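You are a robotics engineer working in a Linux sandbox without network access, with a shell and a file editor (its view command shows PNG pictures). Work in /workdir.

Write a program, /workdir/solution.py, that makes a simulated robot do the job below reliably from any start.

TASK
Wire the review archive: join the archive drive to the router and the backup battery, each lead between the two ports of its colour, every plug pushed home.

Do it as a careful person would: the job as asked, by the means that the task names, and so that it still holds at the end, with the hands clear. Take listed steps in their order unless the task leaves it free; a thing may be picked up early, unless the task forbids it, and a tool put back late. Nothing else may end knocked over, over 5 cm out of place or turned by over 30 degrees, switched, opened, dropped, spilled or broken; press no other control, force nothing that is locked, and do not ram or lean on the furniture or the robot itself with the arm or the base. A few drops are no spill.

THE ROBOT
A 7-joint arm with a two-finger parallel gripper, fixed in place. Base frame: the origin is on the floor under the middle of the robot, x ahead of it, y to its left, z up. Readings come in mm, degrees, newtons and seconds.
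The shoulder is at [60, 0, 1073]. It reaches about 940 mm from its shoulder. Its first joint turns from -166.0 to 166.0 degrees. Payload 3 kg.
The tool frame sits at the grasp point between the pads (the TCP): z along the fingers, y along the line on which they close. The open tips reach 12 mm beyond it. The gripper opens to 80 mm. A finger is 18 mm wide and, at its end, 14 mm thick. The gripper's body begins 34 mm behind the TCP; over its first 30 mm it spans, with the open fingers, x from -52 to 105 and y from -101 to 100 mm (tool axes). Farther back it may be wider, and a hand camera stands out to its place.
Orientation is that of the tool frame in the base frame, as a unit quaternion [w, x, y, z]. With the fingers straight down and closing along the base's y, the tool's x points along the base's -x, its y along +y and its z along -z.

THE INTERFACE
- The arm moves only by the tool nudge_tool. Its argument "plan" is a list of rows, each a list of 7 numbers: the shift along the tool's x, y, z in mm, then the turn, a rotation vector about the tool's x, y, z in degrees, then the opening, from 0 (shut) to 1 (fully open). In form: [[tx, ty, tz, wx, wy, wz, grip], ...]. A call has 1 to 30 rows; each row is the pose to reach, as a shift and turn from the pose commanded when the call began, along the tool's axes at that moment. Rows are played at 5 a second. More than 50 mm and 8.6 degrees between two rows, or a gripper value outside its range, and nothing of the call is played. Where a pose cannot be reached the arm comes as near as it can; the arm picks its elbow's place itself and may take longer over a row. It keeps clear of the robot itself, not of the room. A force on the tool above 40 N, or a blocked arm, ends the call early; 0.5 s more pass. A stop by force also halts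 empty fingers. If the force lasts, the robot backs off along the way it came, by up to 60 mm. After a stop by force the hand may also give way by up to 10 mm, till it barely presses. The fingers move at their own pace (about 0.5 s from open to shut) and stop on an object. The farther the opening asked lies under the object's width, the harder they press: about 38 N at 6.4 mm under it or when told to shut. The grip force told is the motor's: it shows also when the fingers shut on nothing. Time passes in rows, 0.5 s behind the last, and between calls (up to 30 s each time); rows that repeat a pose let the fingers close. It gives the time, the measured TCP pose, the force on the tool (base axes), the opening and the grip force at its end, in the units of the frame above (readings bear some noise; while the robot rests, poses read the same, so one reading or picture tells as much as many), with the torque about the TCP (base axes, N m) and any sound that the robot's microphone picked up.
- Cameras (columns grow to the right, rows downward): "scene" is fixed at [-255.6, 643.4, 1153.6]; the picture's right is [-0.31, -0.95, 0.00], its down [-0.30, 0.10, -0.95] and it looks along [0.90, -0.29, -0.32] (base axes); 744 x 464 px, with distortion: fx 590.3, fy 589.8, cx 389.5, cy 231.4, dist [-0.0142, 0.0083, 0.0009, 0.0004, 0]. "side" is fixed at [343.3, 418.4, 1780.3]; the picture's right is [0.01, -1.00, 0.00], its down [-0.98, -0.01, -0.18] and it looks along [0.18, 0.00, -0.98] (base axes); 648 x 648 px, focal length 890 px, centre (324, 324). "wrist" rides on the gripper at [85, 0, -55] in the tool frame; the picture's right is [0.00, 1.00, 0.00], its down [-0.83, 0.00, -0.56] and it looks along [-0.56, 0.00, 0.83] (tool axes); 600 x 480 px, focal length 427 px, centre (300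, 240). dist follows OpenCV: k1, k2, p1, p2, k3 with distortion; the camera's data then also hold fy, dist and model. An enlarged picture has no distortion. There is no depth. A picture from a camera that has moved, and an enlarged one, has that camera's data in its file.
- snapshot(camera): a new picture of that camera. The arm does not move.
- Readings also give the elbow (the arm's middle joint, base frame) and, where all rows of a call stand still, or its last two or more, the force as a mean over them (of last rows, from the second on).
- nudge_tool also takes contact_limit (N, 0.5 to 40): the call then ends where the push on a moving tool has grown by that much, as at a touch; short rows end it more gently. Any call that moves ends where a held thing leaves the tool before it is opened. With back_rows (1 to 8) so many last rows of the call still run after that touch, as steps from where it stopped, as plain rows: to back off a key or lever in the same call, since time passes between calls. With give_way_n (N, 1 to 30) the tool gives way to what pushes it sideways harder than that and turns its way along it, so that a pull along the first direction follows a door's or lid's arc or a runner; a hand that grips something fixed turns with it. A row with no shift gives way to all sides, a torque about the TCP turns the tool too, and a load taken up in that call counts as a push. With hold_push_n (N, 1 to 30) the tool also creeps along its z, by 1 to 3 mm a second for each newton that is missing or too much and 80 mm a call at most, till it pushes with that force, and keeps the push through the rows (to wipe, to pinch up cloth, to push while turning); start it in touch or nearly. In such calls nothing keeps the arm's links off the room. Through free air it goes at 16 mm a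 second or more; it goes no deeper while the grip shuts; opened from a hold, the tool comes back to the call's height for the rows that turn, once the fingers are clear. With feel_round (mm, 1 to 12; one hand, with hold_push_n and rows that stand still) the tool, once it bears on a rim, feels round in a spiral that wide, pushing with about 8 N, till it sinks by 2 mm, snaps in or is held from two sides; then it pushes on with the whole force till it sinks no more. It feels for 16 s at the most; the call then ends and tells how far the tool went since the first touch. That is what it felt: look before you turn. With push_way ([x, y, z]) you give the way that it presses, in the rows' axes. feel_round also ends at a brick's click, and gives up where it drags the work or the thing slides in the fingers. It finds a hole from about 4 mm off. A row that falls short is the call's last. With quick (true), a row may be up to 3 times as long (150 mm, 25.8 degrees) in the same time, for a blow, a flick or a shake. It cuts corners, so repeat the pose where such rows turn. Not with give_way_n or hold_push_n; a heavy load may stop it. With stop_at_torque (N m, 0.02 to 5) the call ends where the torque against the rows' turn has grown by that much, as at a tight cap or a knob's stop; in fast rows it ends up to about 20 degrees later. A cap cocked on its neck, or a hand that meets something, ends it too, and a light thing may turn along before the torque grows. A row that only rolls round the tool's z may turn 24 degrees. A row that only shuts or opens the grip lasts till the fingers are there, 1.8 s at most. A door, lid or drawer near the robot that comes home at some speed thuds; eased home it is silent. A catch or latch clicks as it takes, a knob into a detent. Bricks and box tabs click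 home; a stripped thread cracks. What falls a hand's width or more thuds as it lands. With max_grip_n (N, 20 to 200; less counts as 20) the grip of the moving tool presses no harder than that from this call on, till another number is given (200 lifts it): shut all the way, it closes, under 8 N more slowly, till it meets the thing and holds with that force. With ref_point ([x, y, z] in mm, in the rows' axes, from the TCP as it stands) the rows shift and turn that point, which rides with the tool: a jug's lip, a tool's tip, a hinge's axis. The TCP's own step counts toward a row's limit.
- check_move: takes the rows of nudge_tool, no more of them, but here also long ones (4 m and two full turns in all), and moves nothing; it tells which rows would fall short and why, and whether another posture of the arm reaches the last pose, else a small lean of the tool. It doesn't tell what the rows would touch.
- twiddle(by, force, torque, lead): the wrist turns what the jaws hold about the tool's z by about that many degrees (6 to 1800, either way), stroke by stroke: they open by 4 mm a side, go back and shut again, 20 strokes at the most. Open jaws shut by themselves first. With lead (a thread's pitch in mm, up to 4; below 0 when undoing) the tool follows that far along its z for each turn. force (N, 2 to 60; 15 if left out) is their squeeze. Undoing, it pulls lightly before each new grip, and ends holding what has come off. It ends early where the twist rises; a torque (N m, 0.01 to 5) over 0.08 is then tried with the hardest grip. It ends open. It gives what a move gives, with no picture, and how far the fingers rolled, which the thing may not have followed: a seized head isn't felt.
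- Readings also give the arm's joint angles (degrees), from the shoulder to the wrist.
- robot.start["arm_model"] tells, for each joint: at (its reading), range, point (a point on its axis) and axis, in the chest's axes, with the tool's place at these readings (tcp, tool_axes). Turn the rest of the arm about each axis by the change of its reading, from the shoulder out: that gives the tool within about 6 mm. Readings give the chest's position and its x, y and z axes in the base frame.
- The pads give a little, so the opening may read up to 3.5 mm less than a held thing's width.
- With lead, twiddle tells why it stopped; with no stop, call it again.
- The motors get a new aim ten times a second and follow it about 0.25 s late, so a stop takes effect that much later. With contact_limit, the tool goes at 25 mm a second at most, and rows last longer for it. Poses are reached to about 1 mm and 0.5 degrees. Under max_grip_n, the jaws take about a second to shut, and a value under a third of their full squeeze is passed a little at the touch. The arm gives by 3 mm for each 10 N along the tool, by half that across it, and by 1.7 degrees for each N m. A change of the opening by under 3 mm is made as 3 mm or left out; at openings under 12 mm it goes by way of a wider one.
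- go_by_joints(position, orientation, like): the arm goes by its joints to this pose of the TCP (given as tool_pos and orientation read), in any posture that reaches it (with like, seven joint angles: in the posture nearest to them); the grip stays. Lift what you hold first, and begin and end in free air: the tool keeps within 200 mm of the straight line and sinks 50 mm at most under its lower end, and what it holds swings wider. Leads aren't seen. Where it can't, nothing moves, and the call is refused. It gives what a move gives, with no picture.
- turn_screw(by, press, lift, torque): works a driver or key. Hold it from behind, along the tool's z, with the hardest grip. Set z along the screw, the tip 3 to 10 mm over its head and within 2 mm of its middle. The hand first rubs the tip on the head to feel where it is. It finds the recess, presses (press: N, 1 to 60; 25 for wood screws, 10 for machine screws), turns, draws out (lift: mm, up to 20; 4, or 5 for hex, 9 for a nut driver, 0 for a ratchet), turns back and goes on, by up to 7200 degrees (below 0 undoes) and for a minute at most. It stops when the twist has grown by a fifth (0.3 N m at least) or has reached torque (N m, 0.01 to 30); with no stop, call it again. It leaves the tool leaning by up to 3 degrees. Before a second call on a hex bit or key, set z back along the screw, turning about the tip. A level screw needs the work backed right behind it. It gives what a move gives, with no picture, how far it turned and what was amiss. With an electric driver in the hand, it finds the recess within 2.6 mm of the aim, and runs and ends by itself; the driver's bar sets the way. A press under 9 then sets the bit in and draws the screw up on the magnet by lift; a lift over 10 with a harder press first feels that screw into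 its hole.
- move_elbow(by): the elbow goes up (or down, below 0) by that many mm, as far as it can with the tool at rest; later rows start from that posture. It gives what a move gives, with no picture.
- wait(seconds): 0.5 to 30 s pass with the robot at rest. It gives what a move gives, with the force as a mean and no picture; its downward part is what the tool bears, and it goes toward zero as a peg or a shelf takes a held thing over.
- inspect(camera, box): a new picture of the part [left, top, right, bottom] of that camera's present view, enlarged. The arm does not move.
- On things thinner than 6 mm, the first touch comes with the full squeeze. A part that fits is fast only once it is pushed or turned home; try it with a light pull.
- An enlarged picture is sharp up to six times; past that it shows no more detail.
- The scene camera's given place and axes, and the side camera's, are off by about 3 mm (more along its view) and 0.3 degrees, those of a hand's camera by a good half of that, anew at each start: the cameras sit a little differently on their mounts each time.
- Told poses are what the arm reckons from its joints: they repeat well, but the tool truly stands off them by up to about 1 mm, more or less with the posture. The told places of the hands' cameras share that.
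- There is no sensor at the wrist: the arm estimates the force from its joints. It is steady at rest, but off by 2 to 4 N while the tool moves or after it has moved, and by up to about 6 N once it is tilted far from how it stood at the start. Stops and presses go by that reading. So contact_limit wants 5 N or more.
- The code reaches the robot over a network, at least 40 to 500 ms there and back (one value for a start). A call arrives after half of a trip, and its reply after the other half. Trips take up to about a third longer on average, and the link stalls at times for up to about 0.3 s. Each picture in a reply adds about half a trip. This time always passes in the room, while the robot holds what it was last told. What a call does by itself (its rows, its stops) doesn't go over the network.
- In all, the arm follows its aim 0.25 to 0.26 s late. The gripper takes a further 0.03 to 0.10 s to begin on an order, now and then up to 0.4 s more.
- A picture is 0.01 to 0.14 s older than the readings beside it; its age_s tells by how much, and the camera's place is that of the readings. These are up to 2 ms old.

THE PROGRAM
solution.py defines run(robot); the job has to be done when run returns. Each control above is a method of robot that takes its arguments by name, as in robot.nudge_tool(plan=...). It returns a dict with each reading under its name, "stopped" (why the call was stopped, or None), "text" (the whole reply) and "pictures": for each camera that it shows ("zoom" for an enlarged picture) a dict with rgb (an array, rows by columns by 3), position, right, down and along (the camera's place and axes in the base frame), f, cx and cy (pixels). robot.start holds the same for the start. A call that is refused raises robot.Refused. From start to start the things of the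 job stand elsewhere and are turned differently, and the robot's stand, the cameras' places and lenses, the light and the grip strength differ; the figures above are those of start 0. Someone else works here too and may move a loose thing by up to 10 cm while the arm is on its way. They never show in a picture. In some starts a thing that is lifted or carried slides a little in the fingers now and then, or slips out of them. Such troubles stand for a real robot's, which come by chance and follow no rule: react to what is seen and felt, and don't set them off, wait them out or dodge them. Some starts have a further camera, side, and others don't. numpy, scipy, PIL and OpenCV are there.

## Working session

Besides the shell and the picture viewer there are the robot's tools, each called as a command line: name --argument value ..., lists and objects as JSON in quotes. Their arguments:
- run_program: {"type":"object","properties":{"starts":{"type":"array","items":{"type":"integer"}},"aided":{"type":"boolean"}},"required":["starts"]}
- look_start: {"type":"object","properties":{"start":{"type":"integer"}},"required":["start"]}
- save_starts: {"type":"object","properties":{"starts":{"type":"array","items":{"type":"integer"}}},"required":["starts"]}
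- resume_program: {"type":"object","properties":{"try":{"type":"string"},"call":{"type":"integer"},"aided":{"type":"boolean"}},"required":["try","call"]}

Start 0 reads:
time: 0.0
tool_pos: [205.1, 449.4, 1094.1]
orientation: [0.0, 0.0, 1.0, 0.0]
ft_force: [0.0, 0.0, 0.0]
ft_torque: [0.0, 0.0, 0.0]
opening: 79.9
grip_force: 0.0
joint angles: [71.6, -13.9, 0.5, 130.6, 0.1, 63.3, 72.0]
elbow: [61.0, 3.9, 1400.1]
chest position: [-0.2, 0.1, 1072.9]
chest axes: [[1.0, -0.0002, 0.0], [0.0002, 1.0, 0.0], [0.0, 0.0, 1.0]]
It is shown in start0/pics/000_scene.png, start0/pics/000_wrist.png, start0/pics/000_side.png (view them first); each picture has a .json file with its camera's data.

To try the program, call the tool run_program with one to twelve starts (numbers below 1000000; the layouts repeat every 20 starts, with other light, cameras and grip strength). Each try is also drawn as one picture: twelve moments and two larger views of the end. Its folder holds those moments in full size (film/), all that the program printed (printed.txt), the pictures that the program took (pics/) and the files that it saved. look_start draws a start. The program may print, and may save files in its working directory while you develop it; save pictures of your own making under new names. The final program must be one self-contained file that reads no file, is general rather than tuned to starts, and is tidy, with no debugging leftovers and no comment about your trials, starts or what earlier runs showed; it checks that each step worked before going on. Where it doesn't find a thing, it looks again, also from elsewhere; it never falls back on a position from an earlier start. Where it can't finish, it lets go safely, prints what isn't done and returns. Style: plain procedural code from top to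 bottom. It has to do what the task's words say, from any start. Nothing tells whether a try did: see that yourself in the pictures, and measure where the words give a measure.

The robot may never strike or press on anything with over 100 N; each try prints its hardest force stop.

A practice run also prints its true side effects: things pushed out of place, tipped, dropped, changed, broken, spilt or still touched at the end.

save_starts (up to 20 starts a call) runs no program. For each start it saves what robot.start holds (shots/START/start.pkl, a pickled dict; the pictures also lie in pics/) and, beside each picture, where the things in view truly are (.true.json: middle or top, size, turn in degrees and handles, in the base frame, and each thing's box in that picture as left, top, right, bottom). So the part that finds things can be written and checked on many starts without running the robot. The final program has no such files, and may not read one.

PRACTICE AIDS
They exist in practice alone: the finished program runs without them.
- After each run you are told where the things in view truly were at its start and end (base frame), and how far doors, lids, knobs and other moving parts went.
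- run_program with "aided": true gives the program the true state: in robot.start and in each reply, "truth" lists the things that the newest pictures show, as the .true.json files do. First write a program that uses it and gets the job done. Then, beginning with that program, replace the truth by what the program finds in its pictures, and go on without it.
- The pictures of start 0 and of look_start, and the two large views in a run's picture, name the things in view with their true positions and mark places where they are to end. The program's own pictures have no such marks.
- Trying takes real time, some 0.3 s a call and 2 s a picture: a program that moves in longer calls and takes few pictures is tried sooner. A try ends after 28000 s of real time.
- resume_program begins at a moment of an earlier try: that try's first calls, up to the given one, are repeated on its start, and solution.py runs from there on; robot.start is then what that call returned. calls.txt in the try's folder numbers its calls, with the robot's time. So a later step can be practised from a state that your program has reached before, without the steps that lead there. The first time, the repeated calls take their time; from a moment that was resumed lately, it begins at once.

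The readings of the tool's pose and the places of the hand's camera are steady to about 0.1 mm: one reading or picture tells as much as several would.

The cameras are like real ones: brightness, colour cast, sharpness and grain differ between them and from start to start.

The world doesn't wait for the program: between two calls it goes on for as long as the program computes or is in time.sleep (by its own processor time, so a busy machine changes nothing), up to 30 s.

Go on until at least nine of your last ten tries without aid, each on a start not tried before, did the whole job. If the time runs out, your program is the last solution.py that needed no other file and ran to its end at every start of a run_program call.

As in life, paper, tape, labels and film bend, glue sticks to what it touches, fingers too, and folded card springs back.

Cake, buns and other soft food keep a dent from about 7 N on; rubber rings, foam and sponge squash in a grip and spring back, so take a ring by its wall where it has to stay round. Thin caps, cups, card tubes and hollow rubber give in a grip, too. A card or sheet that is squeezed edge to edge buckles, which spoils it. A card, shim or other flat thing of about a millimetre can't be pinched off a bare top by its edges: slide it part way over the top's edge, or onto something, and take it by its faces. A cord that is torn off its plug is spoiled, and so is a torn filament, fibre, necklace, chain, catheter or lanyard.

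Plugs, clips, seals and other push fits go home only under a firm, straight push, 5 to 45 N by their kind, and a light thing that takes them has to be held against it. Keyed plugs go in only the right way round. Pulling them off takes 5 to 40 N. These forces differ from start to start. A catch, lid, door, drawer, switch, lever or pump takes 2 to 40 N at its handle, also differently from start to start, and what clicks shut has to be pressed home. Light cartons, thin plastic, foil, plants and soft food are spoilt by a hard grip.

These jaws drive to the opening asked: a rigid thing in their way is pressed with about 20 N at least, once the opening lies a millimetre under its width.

```bash
cd /workdir; ls -laR . | head -50; cat start0/pics/*.json; nproc; free -g; python3 -c "import cv2, numpy, scipy; print(cv2.__version__, numpy.__version__, scipy.__version__)"; pip list 2>/dev/null
```

```text
.:
total 16
drwxr-xr-x  4 agent agent 4096 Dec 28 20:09 .
drwxr-xr-x 22 root  root  4096 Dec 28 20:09 ..
drwxr-xr-x  2 agent agent 4096 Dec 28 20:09 pics
drwxr-xr-x  3 agent agent 4096 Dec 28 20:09 start0

./pics:
total 8
drwxr-xr-x 2 agent agent 4096 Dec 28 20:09 .
drwxr-xr-x 4 agent agent 4096 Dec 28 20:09 ..

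./start0:
total 12
drwxr-xr-x 3 agent agent 4096 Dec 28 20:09 .
drwxr-xr-x 4 agent agent 4096 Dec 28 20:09 ..
drwxr-xr-x 2 agent agent 4096 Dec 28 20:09 pics

./start0/pics:
total 1432
drwxr-xr-x 2 agent agent   4096 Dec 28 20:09 .
drwxr-xr-x 3 agent agent   4096 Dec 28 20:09 ..
-rw-r--r-- 1 agent agent    275 Jan  1  1970 000_scene.json
-rw-r--r-- 1 agent agent 463980 Jan  1  1970 000_scene.png
-rw-r--r-- 1 agent agent    192 Jan  1  1970 000_side.json
-rw-r--r-- 1 agent agent 552851 Jan  1  1970 000_side.png
-rw-r--r-- 1 agent agent    192 Jan  1  1970 000_wrist.json
-rw-r--r-- 1 agent agent 423854 Jan  1  1970 000_wrist.png
{"position": [-255.6, 643.4, 1153.6], "right": [-0.3074, -0.9516, 0.0], "down": [-0.304, 0.0982, -0.9476], "along": [0.9017, -0.2913, -0.3195], "f": 590.3, "cx": 389.5, "cy": 231.4, "fy": 589.8, "dist": [-0.0142, 0.0083, 0.0009, 0.0004, 0], "model": "radial", "age_s": 0.039}{"position": [343.3, 418.4, 1780.3], "right": [0.0053, -1.0, 0.0], "down": [-0.9836, -0.0052, -0.1802], "along": [0.1802, 0.001, -0.9836], "f": 890.2, "cx": 324.0, "cy": 324.0, "age_s": 0.056}{"position": [119.7, 448.7, 1148.7], "right": [-0.0022, 1.0, -0.0001], "down": [0.827, 0.0018, 0.5623], "along": [0.5623, 0.0011, -0.827], "f": 426.8, "cx": 300.0, "cy": 240.0, "age_s": 0.036}2
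               total        used        free      shared  buff/cache   available
Mem:               3           0           3           0           0           3
Swap:              0           0           0
4.12.0 2.3.5 1.16.1
```

View /workdir/start0/pics/000_scene.png

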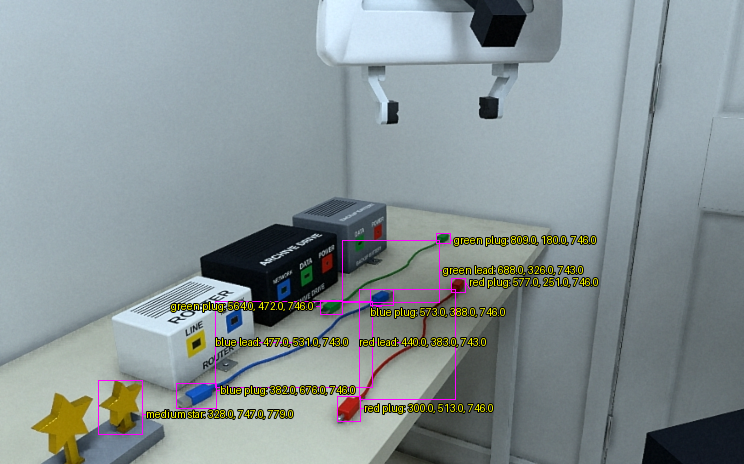

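View /workdir/start0/pics/000_wrist.png

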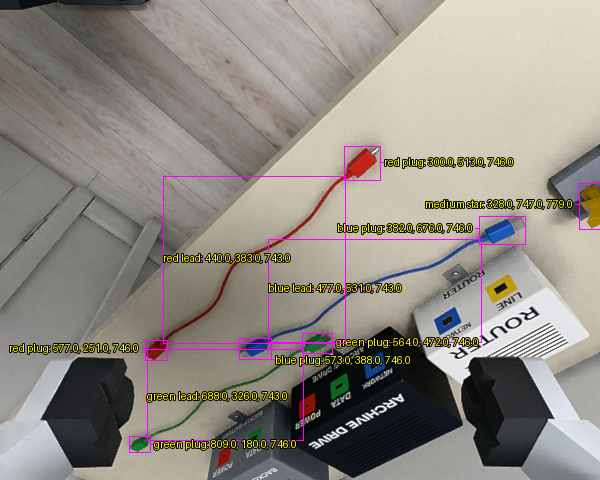

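View /workdir/start0/pics/000_side.png

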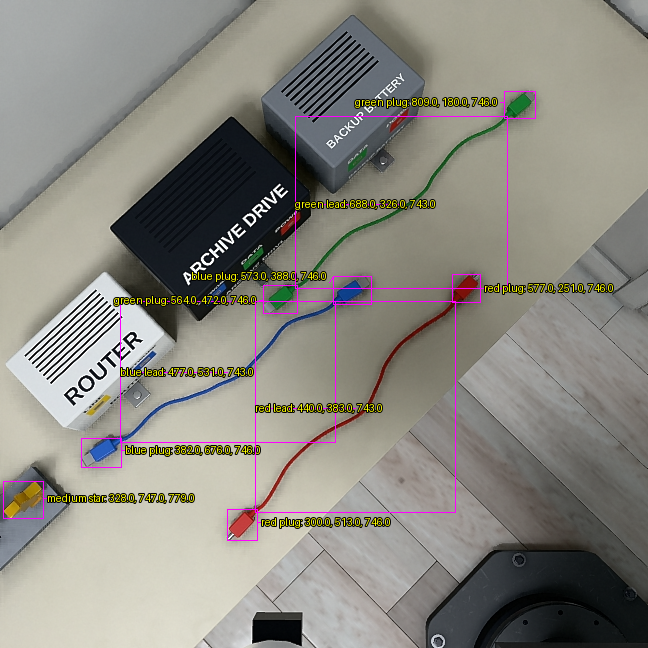

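save_starts --starts '[0,1,2,3,4,5,6,7,8,9,10,11,12,13,14,15,16,17,18,19]'

```text
shots/0: start.pkl, pics/000_scene.true.json, pics/000_wrist.true.json, pics/000_side.true.json
shots/1: start.pkl, pics/000_scene.true.json, pics/000_wrist.true.json, pics/000_side.true.json
shots/2: start.pkl, pics/000_scene.true.json, pics/000_wrist.true.json, pics/000_side.true.json
shots/3: start.pkl, pics/000_scene.true.json, pics/000_wrist.true.json, pics/000_side.true.json
shots/4: start.pkl, pics/000_scene.true.json, pics/000_wrist.true.json, pics/000_side.true.json
shots/5: start.pkl, pics/000_scene.true.json, pics/000_wrist.true.json, pics/000_side.true.json
shots/6: start.pkl, pics/000_scene.true.json, pics/000_wrist.true.json, pics/000_side.true.json
shots/7: start.pkl, pics/000_scene.true.json, pics/000_wrist.true.json, pics/000_side.true.json
shots/8: start.pkl, pics/000_scene.true.json, pics/000_wrist.true.json, pics/000_side.true.json
shots/9: start.pkl, pics/000_scene.true.json, pics/000_wrist.true.json, pics/000_side.true.json
shots/10: start.pkl, pics/000_scene.true.json, pics/000_wrist.true.json, pics/000_side.true.json
shots/11: start.pkl, pics/000_scene.true.json, pics/000_wrist.true.json, pics/000_side.true.json
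shots/12: start.pkl, pics/000_scene.true.json, pics/000_wrist.true.json, pics/000_side.true.json
shots/13: start.pkl, pics/000_scene.true.json, pics/000_wrist.true.json, pics/000_side.true.json
shots/14: start.pkl, pics/000_scene.true.json, pics/000_wrist.true.json, pics/000_side.true.json
shots/15: start.pkl, pics/000_scene.true.json, pics/000_wrist.true.json, pics/000_side.true.json
shots/16: start.pkl, pics/000_scene.true.json, pics/000_wrist.true.json, pics/000_side.true.json
shots/17: start.pkl, pics/000_scene.true.json, pics/000_wrist.true.json, pics/000_side.true.json
shots/18: start.pkl, pics/000_scene.true.json, pics/000_wrist.true.json, pics/000_side.true.json
shots/19: start.pkl, pics/000_scene.true.json, pics/000_wrist.true.json, pics/000_side.true.json
```

```bash
cd /workdir; ls shots/0/pics; cat shots/0/pics/000_side.true.json; echo; python3 -c "
import pickle
d=pickle.load(open('shots/0/start.pkl','rb'))
for k,v in d.items():
    if k=='pictures':
        for c,p in v.items(): print(c,{a:(b if a!='rgb' else b.shape) for a,b in p.items()})
    else: print(k,v)
"
```

```text
000_scene.json
000_scene.png
000_scene.true.json
000_side.json
000_side.png
000_side.true.json
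000_wrist.json
000_wrist.png
000_wrist.true.json
{"time_s": 0.0, "things": [{"name": "blue lead", "centre": [477.0, 531.0, 743.0], "corners": [[395.0, 657.0, 746.0], [560.0, 407.0, 746.0], [560.0, 407.0, 746.0], [395.0, 657.0, 746.0]], "top_z": 746.0, "box": [120, 301, 335, 442]}, {"name": "blue plug", "centre": [382.0, 676.0, 746.0], "size": [16.0, 13.0, 49.0], "yaw": 34.0, "tilt": 90, "foot_top_z": [740.0, 753.0], "box": [81, 438, 121, 467]}, {"name": "blue plug", "centre": [573.0, 388.0, 746.0], "size": [16.0, 13.0, 49.0], "yaw": -146.0, "tilt": 90, "foot_top_z": [740.0, 753.0], "box": [333, 276, 371, 304]}, {"name": "green lead", "centre": [688.0, 326.0, 743.0], "corners": [[577.0, 456.0, 746.0], [796.0, 195.0, 746.0], [796.0, 195.0, 746.0], [577.0, 456.0, 746.0]], "top_z": 746.0, "box": [295, 116, 507, 288]}, {"name": "green plug", "centre": [564.0, 472.0, 746.0], "size": [16.0, 13.0, 45.0], "yaw": 40.0, "tilt": 90, "foot_top_z": [740.0, 753.0], "box": [263, 285, 297, 313]}, {"name": "green plug", "centre": [809.0, 180.0, 746.0], "size": [16.0, 13.0, 45.0], "yaw": -140.0, "tilt": 90, "foot_top_z": [740.0, 753.0], "box": [504, 91, 535, 118]}, {"name": "red lead", "centre": [440.0, 383.0, 743.0], "corners": [[315.0, 499.0, 746.0], [315.0, 499.0, 746.0], [562.0, 265.0, 746.0], [562.0, 265.0, 746.0]], "top_z": 746.0, "box": [255, 301, 455, 512]}, {"name": "red plug", "centre": [300.0, 513.0, 746.0], "size": [16.0, 13.0, 46.0], "yaw": 47.0, "tilt": 90, "foot_top_z": [740.0, 753.0], "box": [227, 509, 257, 540]}, {"name": "red plug", "centre": [577.0, 251.0, 746.0], "size": [16.0, 13.0, 46.0], "yaw": -133.0, "tilt": 90, "foot_top_z": [740.0, 753.0], "box": [452, 274, 480, 302]}, {"name": "medium star", "centre": [328.0, 747.0, 779.0], "size": [47.0, 12.0, 70.0], "yaw": -45.0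, "tilt": 0, "foot_top_z": [744.0, 813.0], "box": [3, 481, 43, 518]}]}
stopped None
text time: 0.0
tool_pos: [205.1, 449.4, 1094.1]
orientation: [0.0, 0.0, 1.0, 0.0]
ft_force: [0.0, 0.0, 0.0]
ft_torque: [0.0, 0.0, 0.0]
opening: 79.9
grip_force: 0.0
joint angles: [71.6, -13.9, 0.5, 130.6, 0.1, 63.3, 72.0]
elbow: [61.0, 3.9, 1400.1]
chest position: [-0.2, 0.1, 1072.9]
chest axes: [[1.0, -0.0002, 0.0], [0.0002, 1.0, 0.0], [0.0, 0.0, 1.0]]
time 0.0
tool_pos [205.1, 449.4, 1094.1]
orientation [0.0, 0.0, 1.0, 0.0]
ft_force [0.0, 0.0, 0.0]
ft_torque [0.0, 0.0, 0.0]
opening 79.9
grip_force 0.0
joint angles [71.6, -13.9, 0.5, 130.6, 0.1, 63.3, 72.0]
elbow [61.0, 3.9, 1400.1]
chest position [-0.2, 0.1, 1072.9]
chest axes [[1.0, -0.0002, 0.0], [0.0002, 1.0, 0.0], [0.0, 0.0, 1.0]]
scene {'position': array([-255.6,  643.4, 1153.6]), 'right': array([-0.3074, -0.9516,  0.    ]), 'down': array([-0.304 ,  0.0982, -0.9476]), 'along': array([ 0.9017, -0.2913, -0.3195]), 'f': 590.3, 'cx': 389.5, 'cy': 231.4, 'fy': 589.8, 'dist': array([-0.0142,  0.0083,  0.0009,  0.0004,  0.    ]), 'model': 'radial', 'age_s': 0.039, 'rgb': (464, 744, 3)}
wrist {'position': array([ 119.7,  448.7, 1148.7]), 'right': array([-2.2e-03,  1.0e+00, -1.0e-04]), 'down': array([0.827 , 0.0018, 0.5623]), 'along': array([ 0.5623,  0.0011, -0.827 ]), 'f': 426.8, 'cx': 300.0, 'cy': 240.0, 'age_s': 0.036, 'rgb': (480, 600, 3)}
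side {'position': array([ 343.3,  418.4, 1780.3]), 'right': array([ 0.0053, -1.    ,  0.    ]), 'down': array([-0.9836, -0.0052, -0.1802]), 'along': array([ 0.1802,  0.001 , -0.9836]), 'f': 890.2, 'cx': 324.0, 'cy': 324.0, 'age_s': 0.056, 'rgb': (648, 648, 3)}
arm_model {'at': [71.55, -13.94, 0.53, 130.62, 0.13, 63.28, 71.99], 'range': [[-164.0, 164.0], [-99.0, 99.0], [-164.0, 164.0], [6.0, 174.0], [-164.0, 164.0], [-33.0, 179.0], [-209.0, 119.0]], 'point': [[60.0, 0.0, 0.0], [60.0, 0.0, 0.0], [35.9, -72.2, 306.7], [60.5, 4.0, 326.6], [177.8, 365.6, 227.9], [177.8, 365.6, 227.9], [205.0, 449.3, 121.0]], 'axis': [[0.0, 0.0, 1.0], [-0.9486, 0.3165, 0.0], [-0.0763, -0.2286, 0.9705], [-0.9514, 0.3079, -0.0022], [0.2761, 0.8498, -0.449], [-0.9511, 0.3089, -0.0002], [0.0004, 0.0006, -1.0]], 'slides': [False, False, False, False, False, False, False], 'tcp': [205.0, 449.4, 21.0], 'tool_axes': [[-1.0, -0.0004, -0.0004], [-0.0004, 1.0, 0.0006], [0.0004, 0.0006, -1.0]]}
```

```bash
cd /workdir; mkdir -p my; python3 -c "
import pickle, numpy as np, cv2
for cam in ['side','wrist','scene']:
  for g in range(2):
    ims=[]
    for s in range(g*10,g*10+10):
        d=pickle.load(open(f'shots/{s}/start.pkl','rb'))
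        im=d['pictures'][cam]['rgb'].copy()
        if g==0 or 1:
            if cam=='side': print(s,d['tool_pos'],d['orientation'],d['chest position'] if 'chest position' in d else '', [ (c,np.round(p['position']),p['rgb'].shape,p['f']) for c,p in d['pictures'].items()])
        im=cv2.resize(im,(480,400 if cam!='side' else 480),interpolation=cv2.INTER_AREA)
        cv2.putText(im,str(s),(5,25),0,1,(255,0,255),2)
        ims.append(im)
    ims+= [ims[0]*0]*2
    cv2.imwrite(f'my/all_{cam}{g}.png',np.vstack([np.hstack(ims[i*4:i*4+4]) for i in range(3)])[...,::-1])
"
```

```text
0 [205.1, 449.4, 1094.1] [0.0, 0.0, 1.0, 0.0] [-0.2, 0.1, 1072.9] [('scene', array([-256.,  643., 1154.]), (464, 744, 3), 590.3), ('wrist', array([ 120.,  449., 1149.]), (480, 600, 3), 426.8), ('side', array([ 343.,  418., 1780.]), (648, 648, 3), 890.2)]
1 [372.1, 418.9, 1064.5] [0.001, 0.0, 1.0, 0.001] [0.1, 0.0, 1073.0] [('scene', array([ 522., -213., 1449.]), (464, 744, 3), 575.1), ('wrist', array([ 286.,  419., 1119.]), (480, 600, 3), 426.8), ('side', array([ 525.,  453., 1727.]), (648, 648, 3), 721.6)]
2 [2.9, 409.7, 1033.5] [0.0, 0.0, 1.0, 0.0] [0.1, 0.1, 1073.2] [('scene', array([-470.,  334., 1125.]), (464, 744, 3), 636.3), ('wrist', array([ -82.,  410., 1088.]), (480, 600, 3), 426.8), ('side', array([ 179.,  400., 1732.]), (648, 648, 3), 751.9)]
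3 [200.6, 413.8, 1030.7] [-0.002, 0.004, 1.0, -0.001] [0.2, 0.0, 1073.3] [('scene', array([ 529.,  212., 1719.]), (464, 744, 3), 636.3), ('wrist', array([ 116.,  414., 1086.]), (480, 600, 3), 426.8), ('side', array([ 397.,  742., 2055.]), (648, 648, 3), 890.2)]
4 [403.6, 289.2, 1111.9] [0.0, 0.001, 1.0, 0.001] [0.1, -0.2, 1073.0] [('scene', array([-115.,  469., 1465.]), (464, 744, 3), 483.8), ('wrist', array([ 318.,  289., 1167.]), (480, 600, 3), 426.8), ('side', array([ 427.,  575., 1706.]), (648, 648, 3), 792.3)]
5 [286.9, 453.9, 1066.0] [0.0, 0.0, 1.0, 0.0] [0.0, -0.0, 1073.2] [('scene', array([ 151.,  932., 1440.]), (464, 744, 3), 550.4), ('wrist', array([ 202.,  454., 1121.]), (480, 600, 3), 426.8), ('side', array([ 670.,  117., 1704.]), (648, 648, 3), 724.7)]
6 [422.6, 360.4, 1023.4] [0.0, 0.0, 1.0, 0.0] [0.1, 0.0, 1073.0] [('scene', array([-303.,  484., 1097.]), (464, 744, 3), 576.8), ('wrist', array([ 337.,  361., 1079.]), (480, 600, 3), 426.8), ('side', array([ 514.,  587., 1739.]), (648, 648, 3), 890.2)]
7 [397.8, 45.4, 1030.1] [0.0, 0.0, 1.0, 0.0] [-0.2, -0.1, 1073.0] [('scene', array([ -36.,  557., 1457.]), (464, 744, 3), 575.8), ('wrist', array([ 313.,   46., 1085.]), (480, 600, 3), 426.8), ('side', array([ 473.,  330., 1741.]), (648, 648, 3), 776.4)]
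8 [374.2, 309.0, 1114.7] [0.0, 0.001, 1.0, 0.0] [0.2, 0.1, 1072.9] [('scene', array([-102.,  446., 1597.]), (464, 744, 3), 603.0), ('wrist', array([ 290.,  309., 1169.]), (480, 600, 3), 426.8), ('side', array([ 635.,  352., 1721.]), (648, 648, 3), 890.2)]
9 [244.7, 314.5, 1033.1] [0.0, 0.0, 1.0, 0.0] [-0.1, 0.0, 1073.0] [('scene', array([ 552.,  108., 1687.]), (464, 744, 3), 612.7), ('wrist', array([ 160.,  314., 1088.]), (480, 600, 3), 426.8), ('side', array([  72.,  472., 2013.]), (648, 648, 3), 890.2)]
10 [389.7, 164.4, 1119.3] [0.0, 0.001, 1.0, 0.0] [-0.1, -0.2, 1073.0] [('scene', array([ 402.,  157., 1715.]), (464, 744, 3), 636.3), ('wrist', array([ 304.,  164., 1174.]), (480, 600, 3), 426.8), ('side', array([-344.,  638., 1594.]), (648, 648, 3), 890.2)]
11 [-38.8, 479.3, 1065.9] [0.0, 0.0, 1.0, 0.0] [-0.2, 0.1, 1073.2] [('scene', array([-517.,  346., 1141.]), (464, 744, 3), 636.3), ('wrist', array([-123.,  479., 1121.]), (480, 600, 3), 426.8), ('side', array([ 167.,   94., 1745.]), (648, 648, 3), 748.6)]
12 [439.1, 206.4, 1018.3] [0.0, 0.0, 1.0, 0.0] [0.1, -0.1, 1072.9] [('scene', array([-189.,  747., 1165.]), (464, 744, 3), 546.4), ('wrist', array([ 353.,  206., 1073.]), (480, 600, 3), 426.8), ('side', array([ 463.,  274., 1764.]), (648, 648, 3), 835.4)]
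13 [497.3, 50.9, 1045.4] [-0.001, 0.0, 1.0, 0.0] [0.1, -0.1, 1073.0] [('scene', array([ 528., -171., 1779.]), (464, 744, 3), 636.3), ('wrist', array([ 412.,   51., 1100.]), (480, 600, 3), 426.8), ('side', array([ 491.,  498., 1551.]), (648, 648, 3), 709.1)]
14 [387.6, -35.5, 1123.3] [0.0, 0.0, 1.0, 0.0] [0.0, 0.1, 1072.9] [('scene', array([ 533., -227., 1614.]), (464, 744, 3), 636.3), ('wrist', array([ 302.,  -35., 1178.]), (480, 600, 3), 426.8), ('side', array([ 160.,  269., 1746.]), (648, 648, 3), 822.2)]
15 [454.3, 113.4, 1064.0] [0.0, 0.0, 1.0, 0.0] [-0.0, -0.1, 1072.9] [('scene', array([-111.,  674., 1377.]), (464, 744, 3), 565.2), ('wrist', array([ 370.,  113., 1119.]), (480, 600, 3), 426.8), ('side', array([ 412.,  353., 1747.]), (648, 648, 3), 656.0)]
16 [431.7, 221.5, 1075.2] [0.0, 0.0, 1.0, 0.0] [-0.1, -0.0, 1073.0] [('scene', array([-429.,  567., 1152.]), (464, 744, 3), 603.1), ('wrist', array([ 347.,  220., 1130.]), (480, 600, 3), 426.8), ('side', array([ 252.,  617., 1734.]), (648, 648, 3), 842.0)]
17 [370.2, 94.1, 1093.9] [0.0, 0.0, 1.0, 0.0] [-0.0, -0.1, 1073.0] [('scene', array([ 438., -300., 1331.]), (464, 744, 3), 575.6), ('wrist', array([ 286.,   94., 1149.]), (480, 600, 3), 426.8), ('side', array([ 443.,  286., 1723.]), (648, 648, 3), 707.7)]
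18 [396.8, 145.0, 1040.3] [0.0, 0.001, 1.0, 0.0] [0.1, -0.1, 1072.9] [('scene', array([ -61.,  403., 1604.]), (464, 744, 3), 636.3), ('wrist', array([ 311.,  145., 1095.]), (480, 600, 3), 426.8), ('side', array([ 502.,  127., 1702.]), (648, 648, 3), 790.3)]
19 [415.1, 121.4, 1037.4] [0.0, 0.001, 1.0, 0.0] [-0.1, -0.1, 1072.8] [('scene', array([ 180.,  460., 1701.]), (464, 744, 3), 608.8), ('wrist', array([ 330.,  122., 1092.]), (480, 600, 3), 426.8), ('side', array([-486.,  465., 1688.]), (648, 648, 3), 890.2)]
```

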